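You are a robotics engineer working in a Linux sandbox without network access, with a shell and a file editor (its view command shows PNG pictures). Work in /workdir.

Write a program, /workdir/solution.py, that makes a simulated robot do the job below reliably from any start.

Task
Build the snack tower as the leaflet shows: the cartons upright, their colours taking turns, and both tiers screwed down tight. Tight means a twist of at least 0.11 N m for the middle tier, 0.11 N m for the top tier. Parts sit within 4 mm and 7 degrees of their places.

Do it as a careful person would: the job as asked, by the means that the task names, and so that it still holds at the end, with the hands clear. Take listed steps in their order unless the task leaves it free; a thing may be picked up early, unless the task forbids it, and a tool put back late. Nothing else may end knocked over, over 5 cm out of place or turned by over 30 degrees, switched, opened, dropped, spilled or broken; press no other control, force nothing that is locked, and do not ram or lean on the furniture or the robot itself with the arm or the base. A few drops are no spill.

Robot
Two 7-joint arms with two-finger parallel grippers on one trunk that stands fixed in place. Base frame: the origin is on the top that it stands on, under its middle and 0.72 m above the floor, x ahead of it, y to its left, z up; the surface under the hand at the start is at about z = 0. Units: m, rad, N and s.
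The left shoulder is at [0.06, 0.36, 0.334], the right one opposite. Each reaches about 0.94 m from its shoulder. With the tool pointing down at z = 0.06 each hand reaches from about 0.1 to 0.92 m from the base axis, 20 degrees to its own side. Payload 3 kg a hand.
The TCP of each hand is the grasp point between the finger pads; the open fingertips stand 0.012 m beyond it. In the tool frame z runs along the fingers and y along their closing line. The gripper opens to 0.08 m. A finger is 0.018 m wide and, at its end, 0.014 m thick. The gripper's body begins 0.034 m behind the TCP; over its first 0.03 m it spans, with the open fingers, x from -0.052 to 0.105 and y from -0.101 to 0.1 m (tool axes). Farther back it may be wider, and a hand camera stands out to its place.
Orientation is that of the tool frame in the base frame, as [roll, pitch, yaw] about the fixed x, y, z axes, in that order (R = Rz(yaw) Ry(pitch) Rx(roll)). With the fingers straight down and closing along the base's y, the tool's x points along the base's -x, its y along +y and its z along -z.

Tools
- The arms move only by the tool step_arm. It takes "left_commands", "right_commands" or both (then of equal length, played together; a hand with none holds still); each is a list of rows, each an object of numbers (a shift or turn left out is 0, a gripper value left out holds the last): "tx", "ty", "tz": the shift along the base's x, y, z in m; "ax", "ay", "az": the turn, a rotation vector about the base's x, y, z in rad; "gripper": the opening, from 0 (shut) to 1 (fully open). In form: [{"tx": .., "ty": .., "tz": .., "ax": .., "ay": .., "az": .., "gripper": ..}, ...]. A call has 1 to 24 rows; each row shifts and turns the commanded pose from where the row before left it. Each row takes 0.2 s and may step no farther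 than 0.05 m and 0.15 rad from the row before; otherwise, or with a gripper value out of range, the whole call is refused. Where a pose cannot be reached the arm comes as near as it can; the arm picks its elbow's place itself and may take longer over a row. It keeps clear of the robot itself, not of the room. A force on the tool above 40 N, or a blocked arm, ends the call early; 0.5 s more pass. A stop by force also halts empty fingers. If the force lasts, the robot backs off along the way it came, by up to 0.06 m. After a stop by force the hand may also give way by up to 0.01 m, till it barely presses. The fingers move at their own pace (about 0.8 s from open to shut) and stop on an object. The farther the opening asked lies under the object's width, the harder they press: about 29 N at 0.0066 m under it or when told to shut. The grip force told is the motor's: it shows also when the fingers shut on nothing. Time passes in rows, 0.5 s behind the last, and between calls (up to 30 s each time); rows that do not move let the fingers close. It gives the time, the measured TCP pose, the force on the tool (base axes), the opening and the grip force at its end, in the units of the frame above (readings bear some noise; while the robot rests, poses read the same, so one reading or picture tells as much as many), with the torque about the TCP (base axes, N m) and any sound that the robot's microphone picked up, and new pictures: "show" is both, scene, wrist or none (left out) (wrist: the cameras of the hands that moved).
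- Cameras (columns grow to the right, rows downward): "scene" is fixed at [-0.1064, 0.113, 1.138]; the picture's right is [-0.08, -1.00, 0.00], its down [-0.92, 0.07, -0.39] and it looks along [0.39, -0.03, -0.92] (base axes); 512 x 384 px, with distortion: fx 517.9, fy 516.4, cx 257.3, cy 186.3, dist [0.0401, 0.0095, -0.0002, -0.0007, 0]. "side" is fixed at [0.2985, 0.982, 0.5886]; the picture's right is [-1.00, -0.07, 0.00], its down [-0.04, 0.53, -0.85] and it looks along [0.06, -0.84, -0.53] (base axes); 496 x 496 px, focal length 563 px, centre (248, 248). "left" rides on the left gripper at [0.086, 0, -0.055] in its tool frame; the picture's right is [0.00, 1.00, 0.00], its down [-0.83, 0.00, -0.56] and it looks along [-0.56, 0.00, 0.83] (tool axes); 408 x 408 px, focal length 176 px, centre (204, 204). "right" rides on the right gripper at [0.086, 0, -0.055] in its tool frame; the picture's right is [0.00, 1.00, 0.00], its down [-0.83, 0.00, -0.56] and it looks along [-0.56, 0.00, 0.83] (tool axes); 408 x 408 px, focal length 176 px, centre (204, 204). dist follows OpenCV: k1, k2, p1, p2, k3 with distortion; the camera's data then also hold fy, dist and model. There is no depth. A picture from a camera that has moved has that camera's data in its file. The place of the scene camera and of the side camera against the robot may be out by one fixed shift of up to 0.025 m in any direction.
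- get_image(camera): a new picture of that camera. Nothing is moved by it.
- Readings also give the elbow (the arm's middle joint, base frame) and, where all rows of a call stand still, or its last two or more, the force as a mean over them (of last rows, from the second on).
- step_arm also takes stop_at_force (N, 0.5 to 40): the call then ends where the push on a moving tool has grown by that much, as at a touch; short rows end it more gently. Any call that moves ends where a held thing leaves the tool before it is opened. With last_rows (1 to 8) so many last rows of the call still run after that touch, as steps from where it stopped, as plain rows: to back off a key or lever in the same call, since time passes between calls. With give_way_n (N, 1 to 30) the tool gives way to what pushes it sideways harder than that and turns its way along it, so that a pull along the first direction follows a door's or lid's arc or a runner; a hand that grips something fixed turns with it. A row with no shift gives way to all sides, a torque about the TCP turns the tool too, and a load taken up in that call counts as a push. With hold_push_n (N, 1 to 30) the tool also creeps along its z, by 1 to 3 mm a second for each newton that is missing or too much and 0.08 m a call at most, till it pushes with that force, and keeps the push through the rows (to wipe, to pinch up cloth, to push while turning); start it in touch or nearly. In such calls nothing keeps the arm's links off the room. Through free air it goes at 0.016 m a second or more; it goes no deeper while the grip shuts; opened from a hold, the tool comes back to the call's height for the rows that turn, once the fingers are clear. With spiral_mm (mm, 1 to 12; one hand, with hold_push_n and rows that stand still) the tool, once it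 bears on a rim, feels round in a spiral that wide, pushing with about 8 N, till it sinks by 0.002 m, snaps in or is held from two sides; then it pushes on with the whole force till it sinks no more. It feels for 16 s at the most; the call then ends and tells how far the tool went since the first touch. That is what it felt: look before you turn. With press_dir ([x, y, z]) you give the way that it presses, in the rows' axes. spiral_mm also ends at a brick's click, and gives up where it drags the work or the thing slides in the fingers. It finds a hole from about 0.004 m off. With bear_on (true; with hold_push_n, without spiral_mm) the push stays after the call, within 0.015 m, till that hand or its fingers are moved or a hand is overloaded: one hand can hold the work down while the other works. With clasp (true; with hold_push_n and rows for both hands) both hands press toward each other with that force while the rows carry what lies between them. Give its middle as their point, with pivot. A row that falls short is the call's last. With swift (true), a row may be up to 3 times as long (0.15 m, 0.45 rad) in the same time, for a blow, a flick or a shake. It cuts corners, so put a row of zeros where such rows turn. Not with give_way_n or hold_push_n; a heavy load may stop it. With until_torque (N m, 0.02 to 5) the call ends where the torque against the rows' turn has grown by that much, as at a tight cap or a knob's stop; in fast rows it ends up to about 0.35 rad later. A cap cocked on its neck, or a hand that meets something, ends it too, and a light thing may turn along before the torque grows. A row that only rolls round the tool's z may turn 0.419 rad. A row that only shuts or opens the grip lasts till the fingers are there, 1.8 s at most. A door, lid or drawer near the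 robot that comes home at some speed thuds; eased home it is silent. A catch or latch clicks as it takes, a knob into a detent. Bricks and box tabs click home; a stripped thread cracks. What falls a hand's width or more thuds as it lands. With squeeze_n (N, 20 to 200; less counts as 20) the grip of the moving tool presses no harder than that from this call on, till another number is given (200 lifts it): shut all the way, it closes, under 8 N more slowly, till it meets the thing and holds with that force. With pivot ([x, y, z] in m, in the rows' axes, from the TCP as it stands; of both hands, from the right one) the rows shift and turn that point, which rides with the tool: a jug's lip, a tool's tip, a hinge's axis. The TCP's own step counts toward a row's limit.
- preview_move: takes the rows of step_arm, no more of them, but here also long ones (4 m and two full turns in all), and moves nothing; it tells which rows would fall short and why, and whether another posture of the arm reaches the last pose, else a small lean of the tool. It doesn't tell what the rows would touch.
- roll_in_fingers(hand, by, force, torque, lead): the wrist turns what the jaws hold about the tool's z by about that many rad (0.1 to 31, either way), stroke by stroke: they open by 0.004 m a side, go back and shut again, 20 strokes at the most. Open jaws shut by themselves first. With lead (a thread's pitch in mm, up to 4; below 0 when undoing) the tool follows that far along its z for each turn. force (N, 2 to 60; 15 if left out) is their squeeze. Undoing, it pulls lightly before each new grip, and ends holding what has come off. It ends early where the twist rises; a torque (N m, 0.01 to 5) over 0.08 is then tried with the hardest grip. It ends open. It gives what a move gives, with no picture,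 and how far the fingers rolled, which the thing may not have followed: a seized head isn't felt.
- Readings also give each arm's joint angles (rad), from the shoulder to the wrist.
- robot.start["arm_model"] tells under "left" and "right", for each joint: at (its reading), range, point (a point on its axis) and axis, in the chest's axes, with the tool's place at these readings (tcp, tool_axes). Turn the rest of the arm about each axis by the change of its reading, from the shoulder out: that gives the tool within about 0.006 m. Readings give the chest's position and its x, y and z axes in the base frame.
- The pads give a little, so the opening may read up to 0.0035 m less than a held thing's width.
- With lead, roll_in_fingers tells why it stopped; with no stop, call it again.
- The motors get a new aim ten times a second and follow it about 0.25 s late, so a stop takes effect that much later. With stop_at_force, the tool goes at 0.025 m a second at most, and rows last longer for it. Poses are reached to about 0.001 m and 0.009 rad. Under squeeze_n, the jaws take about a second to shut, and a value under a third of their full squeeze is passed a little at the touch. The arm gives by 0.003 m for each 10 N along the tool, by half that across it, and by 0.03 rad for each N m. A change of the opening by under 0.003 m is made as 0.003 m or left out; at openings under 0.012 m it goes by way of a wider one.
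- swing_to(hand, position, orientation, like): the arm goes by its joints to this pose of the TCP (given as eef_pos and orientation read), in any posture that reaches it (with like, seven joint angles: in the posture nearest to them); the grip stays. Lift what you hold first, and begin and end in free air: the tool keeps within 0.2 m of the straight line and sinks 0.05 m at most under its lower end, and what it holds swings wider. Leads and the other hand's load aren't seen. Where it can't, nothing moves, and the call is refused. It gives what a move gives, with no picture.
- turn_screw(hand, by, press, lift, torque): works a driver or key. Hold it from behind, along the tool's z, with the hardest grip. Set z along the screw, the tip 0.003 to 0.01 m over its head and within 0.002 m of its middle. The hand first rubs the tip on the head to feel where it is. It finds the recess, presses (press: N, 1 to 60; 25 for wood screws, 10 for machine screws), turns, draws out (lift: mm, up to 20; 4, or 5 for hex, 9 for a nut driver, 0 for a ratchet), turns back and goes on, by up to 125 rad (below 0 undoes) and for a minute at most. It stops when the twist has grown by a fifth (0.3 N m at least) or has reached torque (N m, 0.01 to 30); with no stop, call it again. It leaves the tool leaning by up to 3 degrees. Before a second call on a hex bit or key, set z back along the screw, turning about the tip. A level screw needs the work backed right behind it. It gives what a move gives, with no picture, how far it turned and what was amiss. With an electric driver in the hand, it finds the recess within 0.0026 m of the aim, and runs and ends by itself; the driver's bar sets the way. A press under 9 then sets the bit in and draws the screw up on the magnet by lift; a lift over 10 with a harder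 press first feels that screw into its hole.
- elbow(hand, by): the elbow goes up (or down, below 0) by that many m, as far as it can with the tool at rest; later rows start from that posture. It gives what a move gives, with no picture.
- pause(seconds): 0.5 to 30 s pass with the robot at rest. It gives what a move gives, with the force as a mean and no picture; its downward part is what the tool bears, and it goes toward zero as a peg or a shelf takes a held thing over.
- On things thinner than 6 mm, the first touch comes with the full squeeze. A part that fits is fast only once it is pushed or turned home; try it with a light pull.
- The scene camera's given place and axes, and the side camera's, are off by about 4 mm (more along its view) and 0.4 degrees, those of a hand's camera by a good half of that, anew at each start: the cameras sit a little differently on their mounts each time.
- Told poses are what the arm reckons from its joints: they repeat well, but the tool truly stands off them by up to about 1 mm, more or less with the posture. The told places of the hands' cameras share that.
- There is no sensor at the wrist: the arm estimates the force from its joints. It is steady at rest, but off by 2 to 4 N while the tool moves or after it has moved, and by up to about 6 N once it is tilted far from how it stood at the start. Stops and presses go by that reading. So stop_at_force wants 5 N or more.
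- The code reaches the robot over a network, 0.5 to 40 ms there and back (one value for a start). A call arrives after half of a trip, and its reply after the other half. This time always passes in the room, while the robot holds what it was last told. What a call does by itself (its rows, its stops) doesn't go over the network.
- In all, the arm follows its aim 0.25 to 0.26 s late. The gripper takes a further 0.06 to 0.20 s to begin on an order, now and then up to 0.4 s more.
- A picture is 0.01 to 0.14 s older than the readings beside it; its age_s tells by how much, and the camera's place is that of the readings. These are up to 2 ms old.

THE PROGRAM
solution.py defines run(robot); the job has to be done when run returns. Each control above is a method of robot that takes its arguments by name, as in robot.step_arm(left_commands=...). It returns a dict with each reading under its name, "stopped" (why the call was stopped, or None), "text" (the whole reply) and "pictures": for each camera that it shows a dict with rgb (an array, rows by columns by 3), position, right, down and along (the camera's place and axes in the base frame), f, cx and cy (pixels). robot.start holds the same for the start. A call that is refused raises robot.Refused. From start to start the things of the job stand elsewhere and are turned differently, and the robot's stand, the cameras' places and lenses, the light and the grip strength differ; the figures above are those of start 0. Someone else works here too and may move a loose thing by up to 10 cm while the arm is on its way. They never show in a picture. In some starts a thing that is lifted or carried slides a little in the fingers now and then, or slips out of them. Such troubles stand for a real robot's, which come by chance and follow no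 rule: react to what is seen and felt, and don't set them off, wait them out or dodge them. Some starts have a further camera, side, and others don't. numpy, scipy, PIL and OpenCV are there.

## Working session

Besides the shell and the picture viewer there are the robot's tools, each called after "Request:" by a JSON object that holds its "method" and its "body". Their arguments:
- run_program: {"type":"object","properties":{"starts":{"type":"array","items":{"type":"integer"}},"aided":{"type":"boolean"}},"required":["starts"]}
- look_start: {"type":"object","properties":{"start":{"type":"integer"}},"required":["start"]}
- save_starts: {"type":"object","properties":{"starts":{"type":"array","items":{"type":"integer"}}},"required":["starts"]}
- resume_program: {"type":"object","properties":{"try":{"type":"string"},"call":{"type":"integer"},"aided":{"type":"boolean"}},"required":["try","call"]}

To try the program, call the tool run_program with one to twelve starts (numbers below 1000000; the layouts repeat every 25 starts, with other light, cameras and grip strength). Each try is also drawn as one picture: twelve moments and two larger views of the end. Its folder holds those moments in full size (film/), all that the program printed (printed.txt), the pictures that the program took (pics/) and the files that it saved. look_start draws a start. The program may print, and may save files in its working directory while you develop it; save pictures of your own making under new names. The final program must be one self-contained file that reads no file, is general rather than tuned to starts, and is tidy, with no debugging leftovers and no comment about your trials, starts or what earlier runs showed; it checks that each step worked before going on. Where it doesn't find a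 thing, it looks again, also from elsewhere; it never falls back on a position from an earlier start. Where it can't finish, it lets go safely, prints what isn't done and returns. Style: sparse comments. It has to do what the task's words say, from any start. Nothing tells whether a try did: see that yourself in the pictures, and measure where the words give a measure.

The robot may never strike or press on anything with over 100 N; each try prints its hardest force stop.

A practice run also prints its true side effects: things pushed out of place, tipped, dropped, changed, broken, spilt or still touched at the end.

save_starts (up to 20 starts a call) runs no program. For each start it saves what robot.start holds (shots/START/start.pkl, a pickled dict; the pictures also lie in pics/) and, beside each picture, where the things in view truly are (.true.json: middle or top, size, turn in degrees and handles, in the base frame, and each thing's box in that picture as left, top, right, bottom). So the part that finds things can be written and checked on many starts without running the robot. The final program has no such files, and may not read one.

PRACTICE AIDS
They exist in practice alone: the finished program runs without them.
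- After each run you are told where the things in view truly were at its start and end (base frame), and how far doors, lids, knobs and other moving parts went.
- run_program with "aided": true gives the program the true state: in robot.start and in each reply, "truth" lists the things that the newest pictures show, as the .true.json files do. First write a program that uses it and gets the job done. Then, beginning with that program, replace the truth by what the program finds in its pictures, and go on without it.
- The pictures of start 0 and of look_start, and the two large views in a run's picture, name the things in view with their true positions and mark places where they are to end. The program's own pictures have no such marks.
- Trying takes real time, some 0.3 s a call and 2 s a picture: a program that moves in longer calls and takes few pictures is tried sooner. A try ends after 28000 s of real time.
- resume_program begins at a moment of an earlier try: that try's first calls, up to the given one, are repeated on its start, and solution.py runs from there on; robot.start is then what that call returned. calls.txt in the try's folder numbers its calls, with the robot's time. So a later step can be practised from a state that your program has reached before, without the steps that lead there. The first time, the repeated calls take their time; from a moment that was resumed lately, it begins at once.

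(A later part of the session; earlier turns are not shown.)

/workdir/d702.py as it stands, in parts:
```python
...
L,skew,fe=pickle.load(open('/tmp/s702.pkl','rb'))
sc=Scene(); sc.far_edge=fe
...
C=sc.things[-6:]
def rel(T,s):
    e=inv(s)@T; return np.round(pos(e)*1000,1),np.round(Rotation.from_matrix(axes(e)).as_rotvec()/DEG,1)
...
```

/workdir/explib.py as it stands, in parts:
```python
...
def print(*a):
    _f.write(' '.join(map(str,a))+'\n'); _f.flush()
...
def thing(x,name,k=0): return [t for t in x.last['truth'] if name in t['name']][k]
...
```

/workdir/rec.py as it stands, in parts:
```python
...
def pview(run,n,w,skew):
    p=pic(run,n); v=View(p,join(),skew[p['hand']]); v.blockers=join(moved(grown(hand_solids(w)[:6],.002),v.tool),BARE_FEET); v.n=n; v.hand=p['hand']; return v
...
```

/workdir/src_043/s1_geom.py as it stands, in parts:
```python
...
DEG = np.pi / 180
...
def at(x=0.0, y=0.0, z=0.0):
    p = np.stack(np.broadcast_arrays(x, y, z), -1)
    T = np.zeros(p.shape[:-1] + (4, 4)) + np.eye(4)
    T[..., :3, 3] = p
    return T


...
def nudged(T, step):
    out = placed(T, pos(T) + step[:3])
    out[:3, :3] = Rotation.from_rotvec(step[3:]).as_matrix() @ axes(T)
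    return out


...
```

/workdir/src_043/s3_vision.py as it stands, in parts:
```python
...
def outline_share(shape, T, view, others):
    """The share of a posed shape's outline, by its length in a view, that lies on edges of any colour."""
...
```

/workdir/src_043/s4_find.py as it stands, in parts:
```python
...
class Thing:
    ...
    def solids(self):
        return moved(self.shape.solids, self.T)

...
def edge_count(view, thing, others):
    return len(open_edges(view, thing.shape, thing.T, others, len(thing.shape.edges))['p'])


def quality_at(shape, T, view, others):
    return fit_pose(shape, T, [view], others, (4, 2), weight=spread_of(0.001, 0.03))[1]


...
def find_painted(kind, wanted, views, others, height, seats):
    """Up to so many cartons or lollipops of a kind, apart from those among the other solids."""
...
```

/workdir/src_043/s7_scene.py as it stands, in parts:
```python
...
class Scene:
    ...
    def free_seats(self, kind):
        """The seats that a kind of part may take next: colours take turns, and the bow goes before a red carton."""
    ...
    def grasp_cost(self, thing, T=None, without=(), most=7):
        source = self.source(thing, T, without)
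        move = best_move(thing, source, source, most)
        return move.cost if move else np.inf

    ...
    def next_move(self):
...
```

View /workdir/v/a.png

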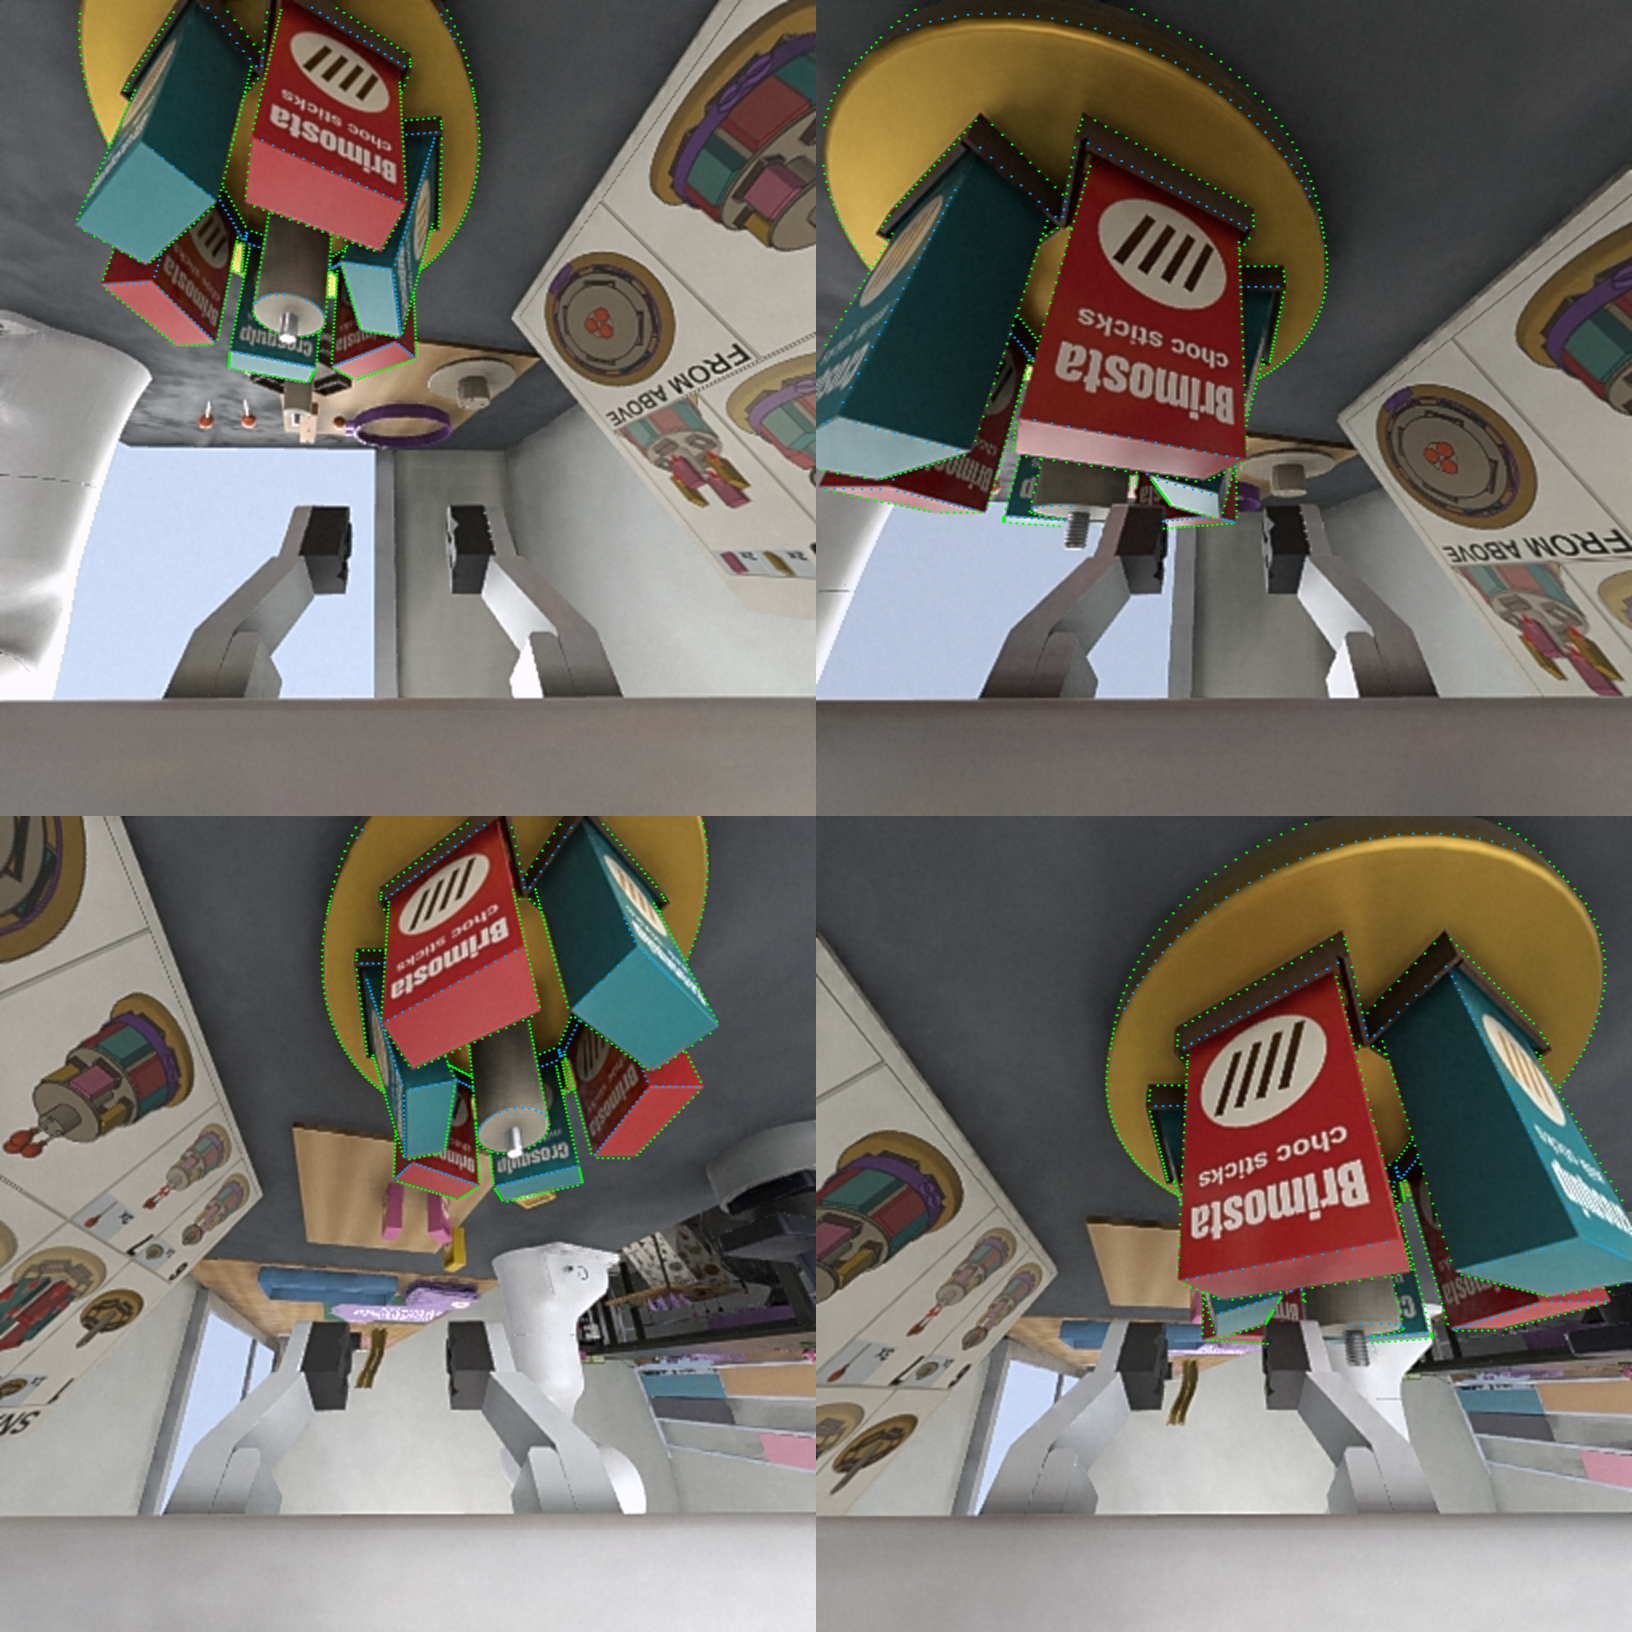

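```bash
cd /workdir; sed -n 175,350p src/s4_find.py
```

```text
        return best_fit(kind, poses, views, others, weight=LEVEL)
    if kind == 'side table':
        poses = outline_matches(kind, views, others, 0, [0], least=(0.25, 0.45))
    else:
        poses = outline_matches(kind, views, others, 0, np.arange(-21, 22, 1.5) * DEG)
    return best_fit(kind, poses, views, others, (9, 5, 2.5), LEVEL)


def find_wall(views, others):
    """How far ahead the dark table top ends."""
    xs, steps, count = np.arange(0.6, 0.85, CELL), 0, 50
    for view in views:
        tone = np.log(view.rgb + 10) @ np.float32(TONES['wall'])
        valid = np.float32(unblocked(view) & ~cover(view, others))
        tone, valid = cv2.split(on_plane(view, np.dstack([tone, valid]), 0, xs))
        both = np.minimum(valid[4:], valid[:-4]) > 0.99
        steps, count = steps + (np.clip(tone[4:] - tone[:-4], -0.4, 0.4) * both).sum(1), count + both.sum(1)
    return xs[(steps / count).argmax()]


def paint_masks(view, strictness=1.0):
    hue, saturation, value = cv2.split(cv2.cvtColor(view.rgb, cv2.COLOR_RGB2HSV))
    vivid = value * saturation > 20 * strictness ** 2
    return {paint: vivid & ((hue - low) % 360 < high - low) & (saturation > least * strictness)
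            for paint, (low, high, least) in HUES.items()}


def filled(mask, outline=lambda contour: contour):
    mask = cv2.morphologyEx(np.uint8(mask), cv2.MORPH_CLOSE, np.ones((5, 5)))
    for contour in cv2.findContours(mask, cv2.RETR_EXTERNAL, cv2.CHAIN_APPROX_SIMPLE)[0]:
        cv2.fillPoly(mask, [outline(contour)], 1)
    return mask


def paint_volume(paint, views, others, height):
    """On a grid over the table: positive where all views show this paint, negative where one looks through."""
    heights = np.arange(0, height, CELL)
    images, rough = [], 0
    for view in views:
        known = join(grown(others, 0.002), view.blockers)
        masks, new = paint_masks(view), ~cover(view, known[known['paint'] == paint])
        own, faint = filled(masks[paint] & new), filled(paint_masks(view, 0.68)[paint] & new, cv2.convexHull)
        unsure = faint | np.any(list(masks.values()), 0) | cover(view, others[others['paint'] == 'beige'])
        unsure = cv2.morphologyEx(unsure, cv2.MORPH_CLOSE, np.ones((9, 9))) | cv2.dilate(own, np.ones((5, 5)))
        images.append(np.float32(np.dstack([own, (1 - own) * (1 - 0.9 * unsure) * unblocked(view)])))
        rough = rough + np.array([on_plane(view, images[-1], z, GRID_X[::2], GRID_Y[::2]) for z in heights[3::3]])
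    likely = np.argwhere((rough[..., 0] > 1.5) & (rough[..., 0] > 2 * rough[..., 1]))[:, 1:] * 2
    if not len(likely):
        return np.zeros((1, 1, 1), np.float32), np.zeros(3)
    low, high = np.maximum(likely.min(0) - 16, 0), likely.max(0) + 16
    xs, ys = GRID_X[low[0]:high[0]], GRID_Y[low[1]:high[1]]
    votes = np.stack([sum(on_plane(view, image, z, xs, ys) for view, image in zip(views, images)) for z in heights], 2)
    volume = np.maximum((votes[..., 0] - 3 * votes[..., 1] - 0.7) / (votes.sum(-1) + 1), -0.6)
    return volume, np.array([xs[0], ys[0], 0])


def in_volume(volume, corner, points):
    cells = np.round((points - corner) / CELL).astype(int)
    inside = ((cells >= 0) & (cells < volume.shape)).all(-1)
    return np.where(inside, volume[tuple(np.moveaxis(cells * inside[..., None], -1, 0))], -0.6)


def carve(volume, corner, solids):
    cells = np.argwhere(volume > -0.3)
    points = cells * CELL + corner
    for k in range(len(solids)):
        inside = norm(nearest_in(solids[k:k + 1], points) - points) <= solids['grow'][k] + 1e-9
        volume[tuple(cells[inside].T)] = -0.3


def carton_guesses(size, volume, corner, seed, count=4):
    """Poses near a seed at which a box takes in most of the paint."""
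    poses = np.array([rz(yaw) @ ry(tip) @ rz(roll) for tip in np.arange(0, 91, 15) * DEG
                      for yaw in np.linspace(0, 2 * np.pi, int(23 * np.sin(tip)) + 1, endpoint=False)
                      for roll in np.arange(0, 180, 15) * DEG if tip < 1.5 or yaw < 3.1])
    grid = np.stack(mesh([-0.4, 0, 0.4], [-0.33, 0.33], [-0.44, -0.15, 0.15, 0.44]), 1) * size
    moves = np.vstack([np.zeros(3), np.eye(3), -np.eye(3)])
    centres = np.tile(seed, (len(poses), 1))
    first = np.stack(mesh([-0.22, 0, 0.22], [0], np.linspace(-0.36, 0.36, 5)), 1) * size
    for shifts, keep in ((first, 500), (moves * 0.005, 300), (moves * 0.004, 200),
                         (moves * 0.003, 100), (moves * 0.002, 100)):
        tried = centres[:, None] + apply(poses, shifts)
        scores = in_volume(volume, corner, tried[:, :, None] + apply(poses, grid)[:, None]).mean(2)
        rise = np.abs(poses[:, None, 2, :3])
        scores += 0.06 * (rise.max(2) > 0.99) - np.clip(5 * np.abs(tried[..., 2] - rise @ size / 2 - 0.004), 0.02, 0.08)
        order = np.argsort(-scores.max(1))[:keep]
        poses, centres = poses[order], tried[order, scores[order].argmax(1)]
    guesses = []
    for T, score in zip(placed(poses, centres), scores.max(1)[order]):
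        if score > 0 and all(np.abs(np.diag(axes(T).T @ axes(G))).min() < 0.93 or norm(pos(T) - pos(G)) > 0.012
                             for G in guesses[:count]):
            guesses.append(T)
    return guesses[:count]


def lollipop_guesses(head, views, leans, count=3):
    """Poses with the stick along the brightest lines that leave a head."""
    yaw, tip = mesh(np.arange(0, 360, 3) * DEG, leans)
    poses = at(*head) @ rz(yaw) @ ry(tip)
    sticks = apply(poses, -np.linspace(0.026, STICK - 0.004, 8)[:, None] * UP)
    scores = -9.0 * (sticks[:, -1, 2] < -0.005)
    for view in best_views(views, head, 5):
        aside = 0.0045 * unit(cross(poses[:, None, :3, 2], sticks - pos(view.T)))
        left, middle, right = mean_tone([view], 'white', np.stack([sticks - aside, sticks, sticks + aside]))
        scores += np.clip(middle - np.maximum(left, right), 0, 1).mean(1)
    guesses = []
    for _ in range(count):
        guesses.append(poses[scores.argmax()])
        scores[poses[:, :3, 2] @ guesses[-1][:3, 2] > 0.95] = -1
    return guesses


def fit_lollipop(head, views, others, seats):
    """A lollipop with its head near a point: resting on something, or with the stick in a hole or on the ground."""
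    leans = np.array([40, 55, 63, 70, 76, 82, 89, 96, 104]) * DEG
    thing = best_fit('lollipop', lollipop_guesses(head, views, leans), views, others, (5, 3, 2))
    below, above = clearance(moved(thing.shape.solids[:1], raised(thing.T, np.array([-0.006, 0.007]))), others)
    if below > 0.001 and 0.027 < thing.T[2, 3]:
        leans = np.arccos(np.minimum((thing.T[2, 3] - np.linspace(0, 0.012, 5)) / STICK, 1))
        thing = best_fit('lollipop', lollipop_guesses(pos(thing.T), views, leans), views, others, (5, 3, 2))
        thing.quality *= 0.9 if pos(thing.T @ at(z=-STICK))[2] < 0.016 else 0.6
    thing.quality *= 1 if above > -0.002 else 0.6
    seated = [best_fit('lollipop', [T], views, others, (7, 4, 2), spread_of(0.003, 0.04))
              for T in seats if norm(pos(T) - head) < 0.02]
    return max([thing] + seated, key=lambda thing: thing.quality)


def find_painted(kind, wanted, views, others, height, seats):
    """Up to so many cartons or lollipops of a kind, apart from those among the other solids."""
    volume, corner = paint_volume('orange' if kind == 'lollipop' else kind, views, others, height)
    carve(volume, corner, others[others['paint'] != 'brown'])
    found = []
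    for _ in range(wanted + 5):
        smooth = ndimage.uniform_filter(volume, 4 if kind == 'lollipop' else 6, mode='constant')
        if smooth.max() < 0.05 or sum(thing.quality > 0.55 for thing in found) >= wanted:
            break
        seed = np.array(np.unravel_index(smooth.argmax(), smooth.shape)) * CELL + corner - CELL / 2
        taken, known, thing = ball(seed, 0.018), join(others, solids_of(found)), None
        if kind == 'lollipop':
            thing = fit_lollipop(seed, views, known, seats)
        elif guesses := carton_guesses(CARTONS[kind], volume, corner, seed):
            thing = best_fit(kind, guesses, views, known, (5, 3, 2))
        if thing:
            core = thing.shape.solids[0]
            inside = in_volume(volume, corner,
                               apply(thing.T, sphere_points(60) * (0.9 * core['half'] + 0.5 * core['grow'])))
            thing.quality *= np.clip(0.6 + 1.3 * inside.mean(), 0, 1)
            if thing.quality > 0.3 and clearance(thing.solids[None], solids_of(found))[0] > -0.004:
                found.append(thing)
                taken = join(ball(seed, 0.008), grown(thing.solids, 0.002))
        carve(volume, corner, taken)
    return sorted(found, key=lambda thing: -thing.quality)[:wanted]


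def find_hoop(views, others, seats):
    """The hoop lying flat, on its seat, or at any slant along a circle through three spots of its paint."""
    found = [find_round('hoop', views, others)]
    if found[0].quality < 0.6:
        volume, corner = paint_volume('purple', views, others, 0.16)
        spots = np.vstack([np.argwhere(volume > 0.2), np.zeros((1, 3))]) * CELL + corner
        a, b, c = spots[np.random.default_rng(0).integers(len(spots), size=(3, 6000))]
        u, v, n = a - c, b - c, cross(a - c, b - c)
        centres = c + cross(dot(u, u)[:, None] * v - dot(v, v)[:, None] * u, n) / (2 * dot(n, n)[:, None] + 1e-12)
        n = unit(n * np.sign(n[:, 2:]))
        tilts = rz(np.arctan2(n[:, 1], n[:, 0])) @ ry(np.arccos(np.minimum(n[:, 2], 1)))
        poses = at(*centres.T) @ tilts @ at(z=-HOOP_HEIGHT / 2)
        ring = (around(30)[:, None, :3, 0] * HOOP_RADIUS + np.outer([0.2, 0.8], UP) * HOOP_HEIGHT).reshape(-1, 3)
        scores = in_volume(volume, corner, apply(poses, ring)).mean(1)
        found += [fit_round('hoop', T, views, others, LOOSE) for T in [*seats[:1], *poses[np.argsort(-scores)[:3]]]]
    return max(found, key=lambda thing: thing.quality)


def centre_on_hole(view, hole):
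    """Shifts a view so that it shows a hole just where it is taken to be; tells whether it shows one."""
    shifts = np.stack(mesh(*[np.arange(-0.006, 0.0061, 0.00025)] * 2, [0]), 1) @ axes(view.T).T
    inner, outer = (mean_tone([view], 'brown', hole + shifts[:, None] + radius * around(12)[:, :3, 0])
```

```bash
cd /workdir; sed -n '/^def spread_of/,$p' src/s3_vision.py; cat ma.sh; cat ed.py; grep -n "def \|^class " mock.py | head -60
```

```text
def spread_of(shift, spin):
    return np.diag(1 / np.concatenate([np.broadcast_to(shift, 3), np.broadcast_to(spin, 3)]) ** 2)


LOOSE = spread_of(0.02, 0.4)


def fit_pose(shape, T, views, others, windows=(4, 2.5, 1.5), prior=None, weight=LOOSE):
    """Moves a pose till the shape's edges lie on those in the views; also gives the share that do."""
    prior = T if prior is None else prior
    quality, n = 0.0, 6 + len(views)
    # One more unknown for each view: how much blur and shade swell the outline.
    stiffness = np.eye(n) / 0.2 ** 2
    stiffness[:6, :6] = weight
    for window in windows:
        rows = [(np.zeros((0, n)), [], [], [], [])]
        for view, column in zip(views, np.eye(len(views))):
            e = open_edges(view, shape, T, others, most=max(90, 420 // len(views)))
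            shift, clear = match_edges(view, e, window)
            J = e['gain'][:, None] * np.hstack([e['normal'], cross(e['p'] - pos(T), e['normal'])])
            trust = clear * np.where(e['plain'], 0.5, 1) * min(1, 50 / max(len(shift), 1)) / 0.5 ** 2
            rows.append((np.hstack([J, np.outer(e['rim'], column)]), shift,
                         trust, clear, np.where(e['plain'], 0.25, 1)))
        J, shift, trust, clear, share = (np.concatenate(column) for column in zip(*rows))
        if len(shift) < 8:
            return T, 0.0
        pull, step = np.r_[offset(prior, T), np.zeros(len(views))], np.zeros(n)
        for scale in window * np.array([1.0, 0.6, 0.45, 0.35, 0.35]):
            w = trust / (1 + ((shift - J @ step) / scale) ** 2) ** 1.5
            step = np.linalg.solve(J.T @ (J * w[:, None]) + stiffness, J.T @ (w * shift) + stiffness @ pull)
        T = nudged(T, step[:6])
        quality = float((share * clear * np.exp(-0.5 * ((shift - J @ step) / 0.8) ** 2)).sum() / (share.sum() + 4))
    return T, quality


def outline_share(shape, T, view, others):
    """The share of a posed shape's outline, by its length in a view, that lies on edges of any colour."""
    e = open_edges(view, shape, T, others, 420)
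    ends = view.project(e['p'] + 0.003 * shape.edges['tangent'][e['index']] @ axes(T).T)[0]
    length = norm(ends - e['pixel']) * np.where(e['plain'], 0.25, 1)
    matches = [match_edges(view, {**e, 'plain': e['plain'] | plain}, 1.5) for plain in (False, True)]
    return length @ np.max([clear * np.exp(-0.5 * shift ** 2) for shift, clear in matches], 0) / (length.sum() + 100)


def camera_skew(pictures, width):
    """How a hand camera sits off its told place, from where it sees its own fingers."""
    views = [View(picture, join()) for picture in pictures]
    for view in views:
        view.T, view.last_row = MOUNT, view.rgb.shape[0]
    fingers = finger_shape(width, inv(MOUNT))
    e = open_edges(views[0], fingers, MOUNT, join())
    shifts = np.stack(mesh(*[np.arange(-0.009, 0.0091, 0.001)] * 3), 1)
    pixels = views[0].project(e['p'] + shifts[:, None])[0]
    tone = np.log(np.median([view.rgb[..., 2] for view in views], 0) + 10)
    steps = np.tanh(2 * (lookup(tone, pixels - 1.5 * e['across']) - lookup(tone, pixels + 1.5 * e['across'])))
    T = at(*shifts[steps.sum(1).argmax()]) @ MOUNT
    T, quality = fit_pose(fingers, T, views, join(), (2.5, 1.5, 1), MOUNT, spread_of(0.003, 0.0012))
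    return inv(T) @ MOUNT if quality > 0.3 else np.eye(4)


def camera_twist(things, views):
    """The turn of a hand camera about its TCP, which the fingers can't show, that makes its views agree."""
    H, g = np.eye(3) / 0.004 ** 2, np.zeros(3)
    for thing in things:
        others = join(*[other.solids for other in things if other is not thing])
        A, b = np.zeros((9, 9)), np.zeros(9)
        for view in views:
            e = open_edges(view, thing.shape, thing.T, others, 60)
            shift, clear = match_edges(view, e, 2)
            twist = -cross(e['p'] - pos(view.tool), e['normal']) @ axes(view.tool)
            J = e['gain'][:, None] * np.hstack([e['normal'], cross(e['p'] - pos(thing.T), e['normal']), twist])
            w = 2 * clear / (1 + shift ** 2) ** 1.5
            A, b = A + J.T @ (J * w[:, None]), b + J.T @ (w * shift)
        K = A[6:, :6] @ inv(A[:6, :6] + LOOSE)
        H, g = H + A[6:, 6:] - K @ A[:6, 6:], g + b[6:] - K @ b[:6]
    return nudged(np.eye(4), np.r_[0, 0, 0, np.linalg.solve(H, g)])
#!/bin/bash
# ma.sh seed layouts...
export OMP_NUM_THREADS=1; cd /workdir; s=$1; shift
echo "$@" | tr ' ' '\n' | xargs -P2 -I{} sh -c "timeout 560 python mock.py {} $s | tail -1 | sed \"s/'HIT \(base\|middle\|top\|parts board\)',\? \?//g; s/'//g\""
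for l in "$@"; do echo -n "$l: "; grep -h 'SETBACK\|CRASH' runs/m$l/out.txt | cut -c8-40 | sort | uniq -c | tr -s ' \n' ' '; echo; done
import glob
def rep(a,b,n=1):
    hits=[f for f in sorted(glob.glob('/workdir/src/s*.py')) if a in open(f).read()]
    assert len(hits)==1,(a,hits)
    s=open(hits[0]).read(); assert n==0 or s.count(a)==n,(a,s.count(a))
    open(hits[0],'w').write(s.replace(a,b))
def between(a,z,b):
    hits=[f for f in sorted(glob.glob('/workdir/src/s*.py')) if a in open(f).read()]
    assert len(hits)==1,(a,hits)
    s=open(hits[0]).read(); assert s.count(a)==1; i=s.index(a); j=s.index(z,i+1) if z else len(s)
    open(hits[0],'w').write(s[:i]+b+s[j:])
7:class Mock:
9:    def __init__(s):
14:    def note(s,m):
17:    def reply(s,stopped=None):
22:    def get_image(s,camera):
39:    def goto(s,h,q,pushing=False):
51:    def drop(s):
67:    def trouble(s,h):
79:    def swing_to(s,hand,position,orientation,like):
82:    def pause(s,seconds): return s.reply()
83:    def step_arm(s,left_commands=(),right_commands=(),until_torque=None,swift=False,stop_at_force=None,**k):
```

```bash
cd /workdir; export OMP_NUM_THREADS=1; cat > d702b.py <<'E'
from d702 import *
t=C[k0]; seat=t.T; sc.things.remove(t)
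W={n:pview(run,n,.038,skew) for n in (353,357,360,367,369,371,373,380,382,385,388,390,392,395,397,399,401,403,405)}
for ns in [(367,369),(380,382,385),(388,390,392),(395,397,399),(395,397,399,401),(395,397,399,401,403,405)]:
    V=[W[n] for n in ns]
    for f in find_painted('teal',1,V,sc.solids(),.14,sc.free_seats('teal')): print(ns,rel(f.T,seat),round(f.quality,2))
true=seat@nudged(np.eye(4),np.r_[-.0008,-.010,.0012,14.9*DEG,0,0])
for n,v in W.items():
    o=sc.solids(); t.T=seat
    print(n,edge_count(v,t,o),len(t.shape.edges),'seat',round(quality_at(t.shape,seat,v,o),2),round(outline_share(t.shape,seat,v,o),2),'true',round(quality_at(t.shape,true,v,o),2),'up-12',round(quality_at(t.shape,seat@at(y=-.012),v,o),2))
t=Thing('teal',true); sc.things.append(t); sc.things.append(Thing('hoop',L[1][1]))
t0=time.time(); print('grasp cost',sc.grasp_cost(t),sc.grasp_cost(t,most=20)); m=sc.next_move(); print(m and (m.thing.kind,m.purpose,m.cost),time.time()-t0)
if m: print(rel(m.start.tool,true),m.start.opening)
E
time python d702b.py; sed -n '/^def best_fit/,/^def /p' src/s4_find.py; sed -n '/^def hand_solids/,/^def /p' src/s2_models.py src/s5_arm.py; cat mock.py
```

```text
(367, 369) (array([ -3.8, -19.6,  -2.8]), array([  7.9,  -2.2, 178.1])) 0.84
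(380, 382, 385) (array([ -3.9, -20.5,  -2. ]), array([  7.2,   1.5, 179.6])) 0.82
(388, 390, 392) (array([-1.5, -9.6,  1. ]), array([14.8,  1. ,  0.2])) 0.65
(395, 397, 399) (array([-1.2, -8.6,  1.5]), array([16.2,  1. , -0.2])) 0.59
(395, 397, 399, 401) (array([  5.4, -24. ,  -1.7]), array([  12.4,   -9.4, -178.7])) 0.72
(395, 397, 399, 401, 403, 405) (array([-1.3, -8.4,  1.3]), array([16.3,  1.1, -0.1])) 0.77
353 91 208 seat 0.39 0.17 true 0.87 up-12 0.73
357 78 208 seat 0.4 0.33 true 0.81 up-12 0.28
360 56 208 seat 0.14 0.2 true 0.64 up-12 0.1
367 83 208 seat 0.26 0.12 true 0.9 up-12 0.39
369 91 208 seat 0.7 0.34 true 0.86 up-12 0.79
371 80 208 seat 0.22 0.25 true 0.75 up-12 0.27
373 51 208 seat 0.14 0.19 true 0.66 up-12 0.14
380 83 208 seat 0.33 0.11 true 0.9 up-12 0.38
382 91 208 seat 0.73 0.35 true 0.85 up-12 0.8
385 92 208 seat 0.34 0.28 true 0.82 up-12 0.27
388 83 208 seat 0.34 0.12 true 0.94 up-12 0.39
390 91 208 seat 0.73 0.34 true 0.87 up-12 0.8
392 111 208 seat 0.1 0.06 true 0.81 up-12 0.26
395 46 208 seat 0.29 0.19 true 0.86 up-12 0.4
397 91 208 seat 0.73 0.35 true 0.83 up-12 0.79
399 111 208 seat 0.12 0.08 true 0.78 up-12 0.3
401 46 208 seat 0.34 0.18 true 0.89 up-12 0.4
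403 91 208 seat 0.73 0.37 true 0.83 up-12 0.78
405 113 208 seat 0.12 0.07 true 0.77 up-12 0.31
grasp cost inf inf
None 0.762110710144043
def best_fit(kind, poses, views, others, windows=(4, 2.5, 1.5), weight=LOOSE, count=5):
    things = []
    for T in poses:
        near = views if SHAPES[kind].radius > 0.15 else best_views(views, pos(T), count)
        things.append(Thing(kind, *fit_pose(SHAPES[kind], T, near, others, windows, weight=weight), near))
    return max(things, key=lambda thing: thing.quality)


def mean_tone(views, paint, points, apart_from=join()):
def hand_solids(width):
    finger = join(block((-0.009, 0.009), (0, 0.0145), (-0.006, 0.012)),
                  box(at(0, 0.0155, -0.015) @ rx(0.62), (0.021, 0.011, 0.022)),
                  block((-0.0105, 0.0105), (0.003, 0.0265), (-0.036, -0.022)))
    return join(moved(finger, at(y=width / 2)), moved(finger, rz(np.pi) @ at(y=width / 2)),
                block((-0.021, 0.021), (-0.102, 0.102), (-0.11, -0.034)),
                block((-0.053, 0.075), (-0.018, 0.018), (-0.1, -0.047)),
                block((0.068, 0.106), (-0.022, 0.022), (-0.09, -0.046)),
                block((-0.025, 0.025), (-0.095, 0.095), (-0.145, -0.11)),
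                drum(0.05, -0.16, -0.09))


def finger_shape(width, frame):
"""mock.py layout [trouble seed]: kinematic stand-in for the simulator; log in runs/m<layout>/out.txt"""
import glob, sys, os, pickle, time
S=int(sys.argv[1]); SEED=int(sys.argv[2]) if len(sys.argv)>2 else 0
d=f'/workdir/runs/m{S}'; os.system(f'rm -rf {d}; mkdir -p {d}'); os.chdir(d)
exec(''.join(open(f).read() for f in sorted(glob.glob('/workdir/src/s[0-9]*.py')))+open('/workdir/hooks.py').read()+'_LIMIT=540\n')
RGB=dict(red=(160,45,45),teal=(30,120,115),pink=(205,105,160),yellow=(205,170,40),purple=(105,55,150),orange=(200,75,35),brown=(55,42,35),beige=(165,158,145),white=(215,215,215),wood=(165,125,85),paper=(205,203,195),plain=(110,70,40),gold=(170,135,45),table=(62,64,67))
class Mock:
    class Refused(Exception): pass
    def __init__(s):
        s.w=Scene(); s.w.things=[Thing(k,T) for k,T in pickle.load(open(f'/workdir/worlds/{S}.pkl','rb'))]
        st=pickle.load(open(f'/workdir/shots/{S%25}/start.pkl','rb')); s.q={h:np.array(st[h+'_joint angles']) for h in HANDS}; s.wd={h:.08 for h in HANDS}
        s.held=None; s.t=0; s.rng=np.random.default_rng(SEED); s.notes=[]; s.start=s.reply(); s.moves=1
        for t in s.w.things: t.turned=0
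    def note(s,m):
        _log('MOCK',m)
        if m not in s.notes: s.notes.append(m)
    def reply(s,stopped=None):
        s.t+=1; r=dict(time_s=s.t,stopped=stopped,text='',truth=[dict(name=t.kind,centre=_centre(t),tilt=round(lean(t.T)/DEG)) for t in s.w.things])
        for h in HANDS:
            T=tool_at(h,s.q[h]); r.update({h+'_eef_pos':pos(T).tolist(),h+'_orientation':Rotation.from_matrix(axes(T)).as_euler('xyz').tolist(),h+'_ft_force':[0,0,0],h+'_torque':[0,0,s.tq if hasattr(s,'tq') else 0],h+'_width':s.wd[h],h+'_joint angles':s.q[h].tolist(),h+'_gripper_force':0})
        return r
    def get_image(s,camera):
        T=tool_at(camera,s.q[camera]); C=T@MOUNT; eye=pos(C); v,u=np.mgrid[:408,:408]; D=np.stack([(u-203.5)/176,(v-203.5)/176,0*u+1.],-1)@axes(C).T
        Z=np.where(D[...,2]<0,-(eye[2]+.0005)/np.minimum(D[...,2],-1e-6),9.); im=np.zeros((408,408,3))+RGB['table']; im[Z>1.2]=(170,172,168)
        for kind,sol in [(t.kind,t.solids) for t in s.w.things]+[('hand',moved(hand_solids(s.wd[camera])[:7],T))]:
            for k in range(len(sol)):
                o=sol[k]; c=apply(inv(C)@o['T'],np.stack(mesh(*[[-1,1]]*3),1)*(o['half']+o['grow']))
                if c[:,2].max()<.005: continue
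                px=c[:,:2]/np.maximum(c[:,2:],.002)*176+204; a=np.clip(px.min(0)-1,0,408).astype(int); b=np.clip(px.max(0)+2,0,408).astype(int); sl=slice(a[1],b[1]),slice(a[0],b[0]); d=D[sl].reshape(-1,3)
                if not len(d): continue
                en,lv=[x[:,0] for x in ray_spans(eye,d,sol[k:k+1])]; hit=(en<lv)&(en>0)&(en<Z[sl].ravel()+.003*(o['half'][2]<.0002 and o['round']))
                p=apply(inv(o['T']),eye+d[hit]*en[hit,None]); n=np.eye(3)[(np.abs(p)-o['half']).argmax(1)]*np.sign(p) if o['half'].any() else unit(p)
                if o['round']: n=np.where((np.abs(p[:,2])>o['half'][2]-1e-6)[:,None],UP*np.sign(p[:,2:]),unit(p*(1,1,0)))
                col=np.zeros((len(p),3))+RGB['gold' if kind=='base' and k<2 else o['paint'] or {'lollipop':'orange','hand':'white'}.get(kind,'beige')]
                if kind in CARTONS: col[(np.abs(n[:,1])>.5)&(np.hypot(p[:,0],p[:,2]+.185*CARTONS[kind][2])<.3*CARTONS[kind][0])]=(215,205,185)
                m=hit.reshape(Z[sl].shape); Z[sl][m]=en[hit]; im[sl][m]=col*(.75+.25*n@axes(o['T']).T@(.3,.2,.93))[:,None]
        im=cv2.GaussianBlur(im,None,.8)+s.rng.normal(0,1.5,im.shape)
        return dict(pictures={camera:dict(rgb=im.clip(0,255).astype(np.uint8),position=eye,right=C[:3,0],down=C[:3,1],along=C[:3,2],f=176,cx=204,cy=204)})
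    def goto(s,h,q,pushing=False):
        was=tool_at(h,s.q[h]); s.q[h]=q; T=tool_at(h,q)
        if s.held and s.hh==h: s.held.T=T@s.hold
        A=join(arm_solids(h,q[None],hand_solids(s.wd[h]))[0][8:],*([s.held.solids] if s.held and not s.held.seated and not pushing else []))
        for t in s.w.things:
            if s.held and t is not s.held and t.kind==s.held.kind=='lollipop' and not t.seated and pushing and clearance(s.held.solids[None],t.solids)[0]<.002: t.T=at(*pos(T-was)*(1,1,0))@t.T
            if t is not s.held and (c:=clearance(A[None],t.solids,.001)[0])<0:
                if pushing and s.wd[h]==0 and t in s.w.loose():
                    if t.kind=='lollipop' and pushing!=10:
                        if pushing==20: e=at(*pos(t.T@at(z=-STICK))); t.T=e@rz(cross(t.T[:3,2],pos(T-was))[2]/2/STICK)@inv(e)@t.T; t.T[2,3]=s.w.ground(pos(t.T))+HEAD
                    else: t.T=at(*pos(T-was)*(1,1,0))@t.T
                elif c<-.0025: s.note(f'HIT {t.kind}')
    def drop(s):
        t,s.held=s.held,None; step=STEP_OF[t.kind]
        if t.seated: return
        for seat in (s.w.carrier(t.kind).T@step.seats):
            e=inv(seat)@t.T
            if norm(pos(e)[:2])<.004 and -.004<e[2,3]<step.release+.004: t.seated=True; t.T=raised(seat@rz(heading(e)),.0045*(t.kind in TIERS)); return
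        if t.kind=='lollipop': t.T=at(*pos(t.T))@rz(np.arctan2(t.T[1,2],t.T[0,2]))@ry(82*DEG)
        low=t.solids[:1]; gap=low['T'][0,2,3]-extent(low,UP[None,None])[0,0]-s.w.ground(pos(t.T)[None])[0]
        if gap>.02:
            s.note('FELL '+t.kind)
            for r in np.arange(0,.2,.002):
                p=pos(t.T)*(1,1,0)+rz(s.rng.uniform(0,7))[:3,0]*r; T=at(*p)@at(z=s.w.ground(p[None])[0])@rz(s.rng.uniform(0,7))
                T=T@at(z=CARTONS[t.kind][1]/2)@rx(np.pi/2) if t.kind in CARTONS else T@at(z=HEAD)@ry(82*DEG) if t.kind=='lollipop' else T
                if clearance(moved(t.shape.solids,raised(T,.003))[None],s.w.solids(t))[0]>.001: break
            t.T=T
        else: t.T=raised(t.T,-gap)
    def trouble(s,h):
        if not SEED: return
        if s.held and not s.held.seated and s.rng.random()<.04:
            s.hold=at(s.rng.normal(0,.002),0,s.rng.uniform(0,.004))@ry(s.rng.normal(0,.12)*(1,.4)[s.held.kind not in CARTONS])@s.hold; s.held.T=tool_at(h,s.q[h])@s.hold; s.note('slid '+s.held.kind)
        if s.held and not s.held.seated and s.rng.random()<.025: s.note('slip '+s.held.kind); s.drop(); s.wd[h]=0; return 'the held thing left the tool'
        if s.moves and s.rng.random()<.015:
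            t=min(s.w.loose()+s.w.of('base'),key=lambda t:norm(pos(t.T-tool_at(h,s.q[h])))+9*(t is s.held)); grp=s.w.tower() if t.kind=='base' else [t]
            for _ in range(50):
                M=at(*pos(t.T)+rz(s.rng.uniform(0,7))[:3,0]*s.rng.uniform(.03,.1))@rz(s.rng.normal(0,.2))@at(*-pos(t.T))
                if s.w.ground(pos(M@t.T)[None])==s.w.ground(pos(t.T)[None]) and clearance(moved(solids_of(grp),raised(M,.004))[None],join(s.w.solids(*grp),moved(hand_solids(.08),tool_at(h,s.q[h]))))[0]>.003:
                    for g in grp: g.T=M@g.T
                    s.moves-=1; s.note('moved '+t.kind); break
    def swing_to(s,hand,position,orientation,like):
        for q in np.linspace(s.q[hand],like,8)[1:]: s.goto(hand,q)
        return s.reply(s.trouble(hand))
    def pause(s,seconds): return s.reply()
    def step_arm(s,left_commands=(),right_commands=(),until_torque=None,swift=False,stop_at_force=None,**k):
        s.tq=0
        for h,rows in (('left',left_commands),('right',right_commands)):
            if len(rows)>24: raise s.Refused('too many rows')
            for r in rows:
                w=np.array([r.get(n,0) for n in ('tx','ty','tz','ax','ay','az')],float); T=tool_at(h,s.q[h])
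                if norm(w[:3])>.05*(1+2*swift) or norm(w[3:])>(.45 if swift else .419 if not w[:5].any() else .15): raise s.Refused('row too long')
                if s.held and s.held.kind in TIERS and until_torque:
                    s.held.seated=True
                    if s.held.turned>18.8 and w[5]<0: s.tq=.5; return s.reply('stopped in row 1: the torque')
                    s.held.turned-=w[5]; w[2]=w[5]*.0015/6.283
                q=s.q[h]
                for aim in [nudged(T,w*f) for f in (.25,.5,.75,1,1,1)]: J,e=jacobian(h,q,aim); q=q+J@np.linalg.solve(J.T@J+1e-6*np.eye(6),e)
                if joint_margin(q)<0: s.note('LIMIT'); return s.reply()
                s.goto(h,q,stop_at_force)
                if 'gripper' in r:
                    if r['gripper']>0.07:
                        if s.held and s.hh==h: s.drop()
                        s.wd[h]=r['gripper']*.08
                    elif not s.held and s.wd[h]>.002:
                        jaw=moved(block((-.007,.007),(-s.wd[h]/2,s.wd[h]/2),(-.002,.012)),T); s.wd[h]=0
                        for t in s.w.of(*STEP_OF):
                            if clearance(jaw[None],t.solids)[0]<0:
                                t.seated&=t.kind in TIERS; s.held,s.hh,s.hold=t,h,inv(T)@t.T; s.wd[h]={'hoop':.005,'middle':.0298,'top':.039,'lollipop':.0197 if norm(pos(s.hold))<.02 else .003}.get(t.kind) or float(CARTONS[t.kind][np.abs(s.hold[1,:3]).argmax()])
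                                if t.kind=='lollipop' and (s.wd[h]<.01 or abs(s.hold[1,2])>.6):
                                    d=float(np.clip(-pos(s.hold)@s.hold[:3,2],-1,0))*(s.wd[h]<.01); H=s.hold@at(z=d); z=H[:3,2]; s.hold=nudged(H,np.r_[0,0,0,unit(cross(z,z*(1,0,1)))*abs(np.arcsin(z[1]))])@at(z=-d)
                                if t.kind in CARTONS:
                                    n=max([a*t.T[:3,i] for i in range(3) for a in(1,-1)],key=lambda n:n@T[:3,1]); s.hold=inv(T)@at(*pos(T))@rz(np.arcsin(cross(n,T[:3,1])[2]))@at(*-pos(T))@t.T; s.wd[h]=float(CARTONS[t.kind][np.abs(s.hold[1,:3]).argmax()])-.001
                                if t.kind!='hoop': s.hold[1,3]=0
                                t.T=T@s.hold
        return s.reply()
camera_skew=lambda *a: np.eye(4)
R=Mock(); run(R); L=open('out.txt').read()
print(S,SEED,'left:',[t.kind for t in R.w.loose()],'turned',[round(t.turned) for t in R.w.of(*TIERS)],'calls',R.t,'setbacks',L.count('SETBACK'),'aside',L.count('PUT aside'),'push',L.count('MOVE push'),R.notes,f'{time.time()-_T0:.0f}s')
real	0m3.777s
user	0m3.602s
sys	0m0.140s
```

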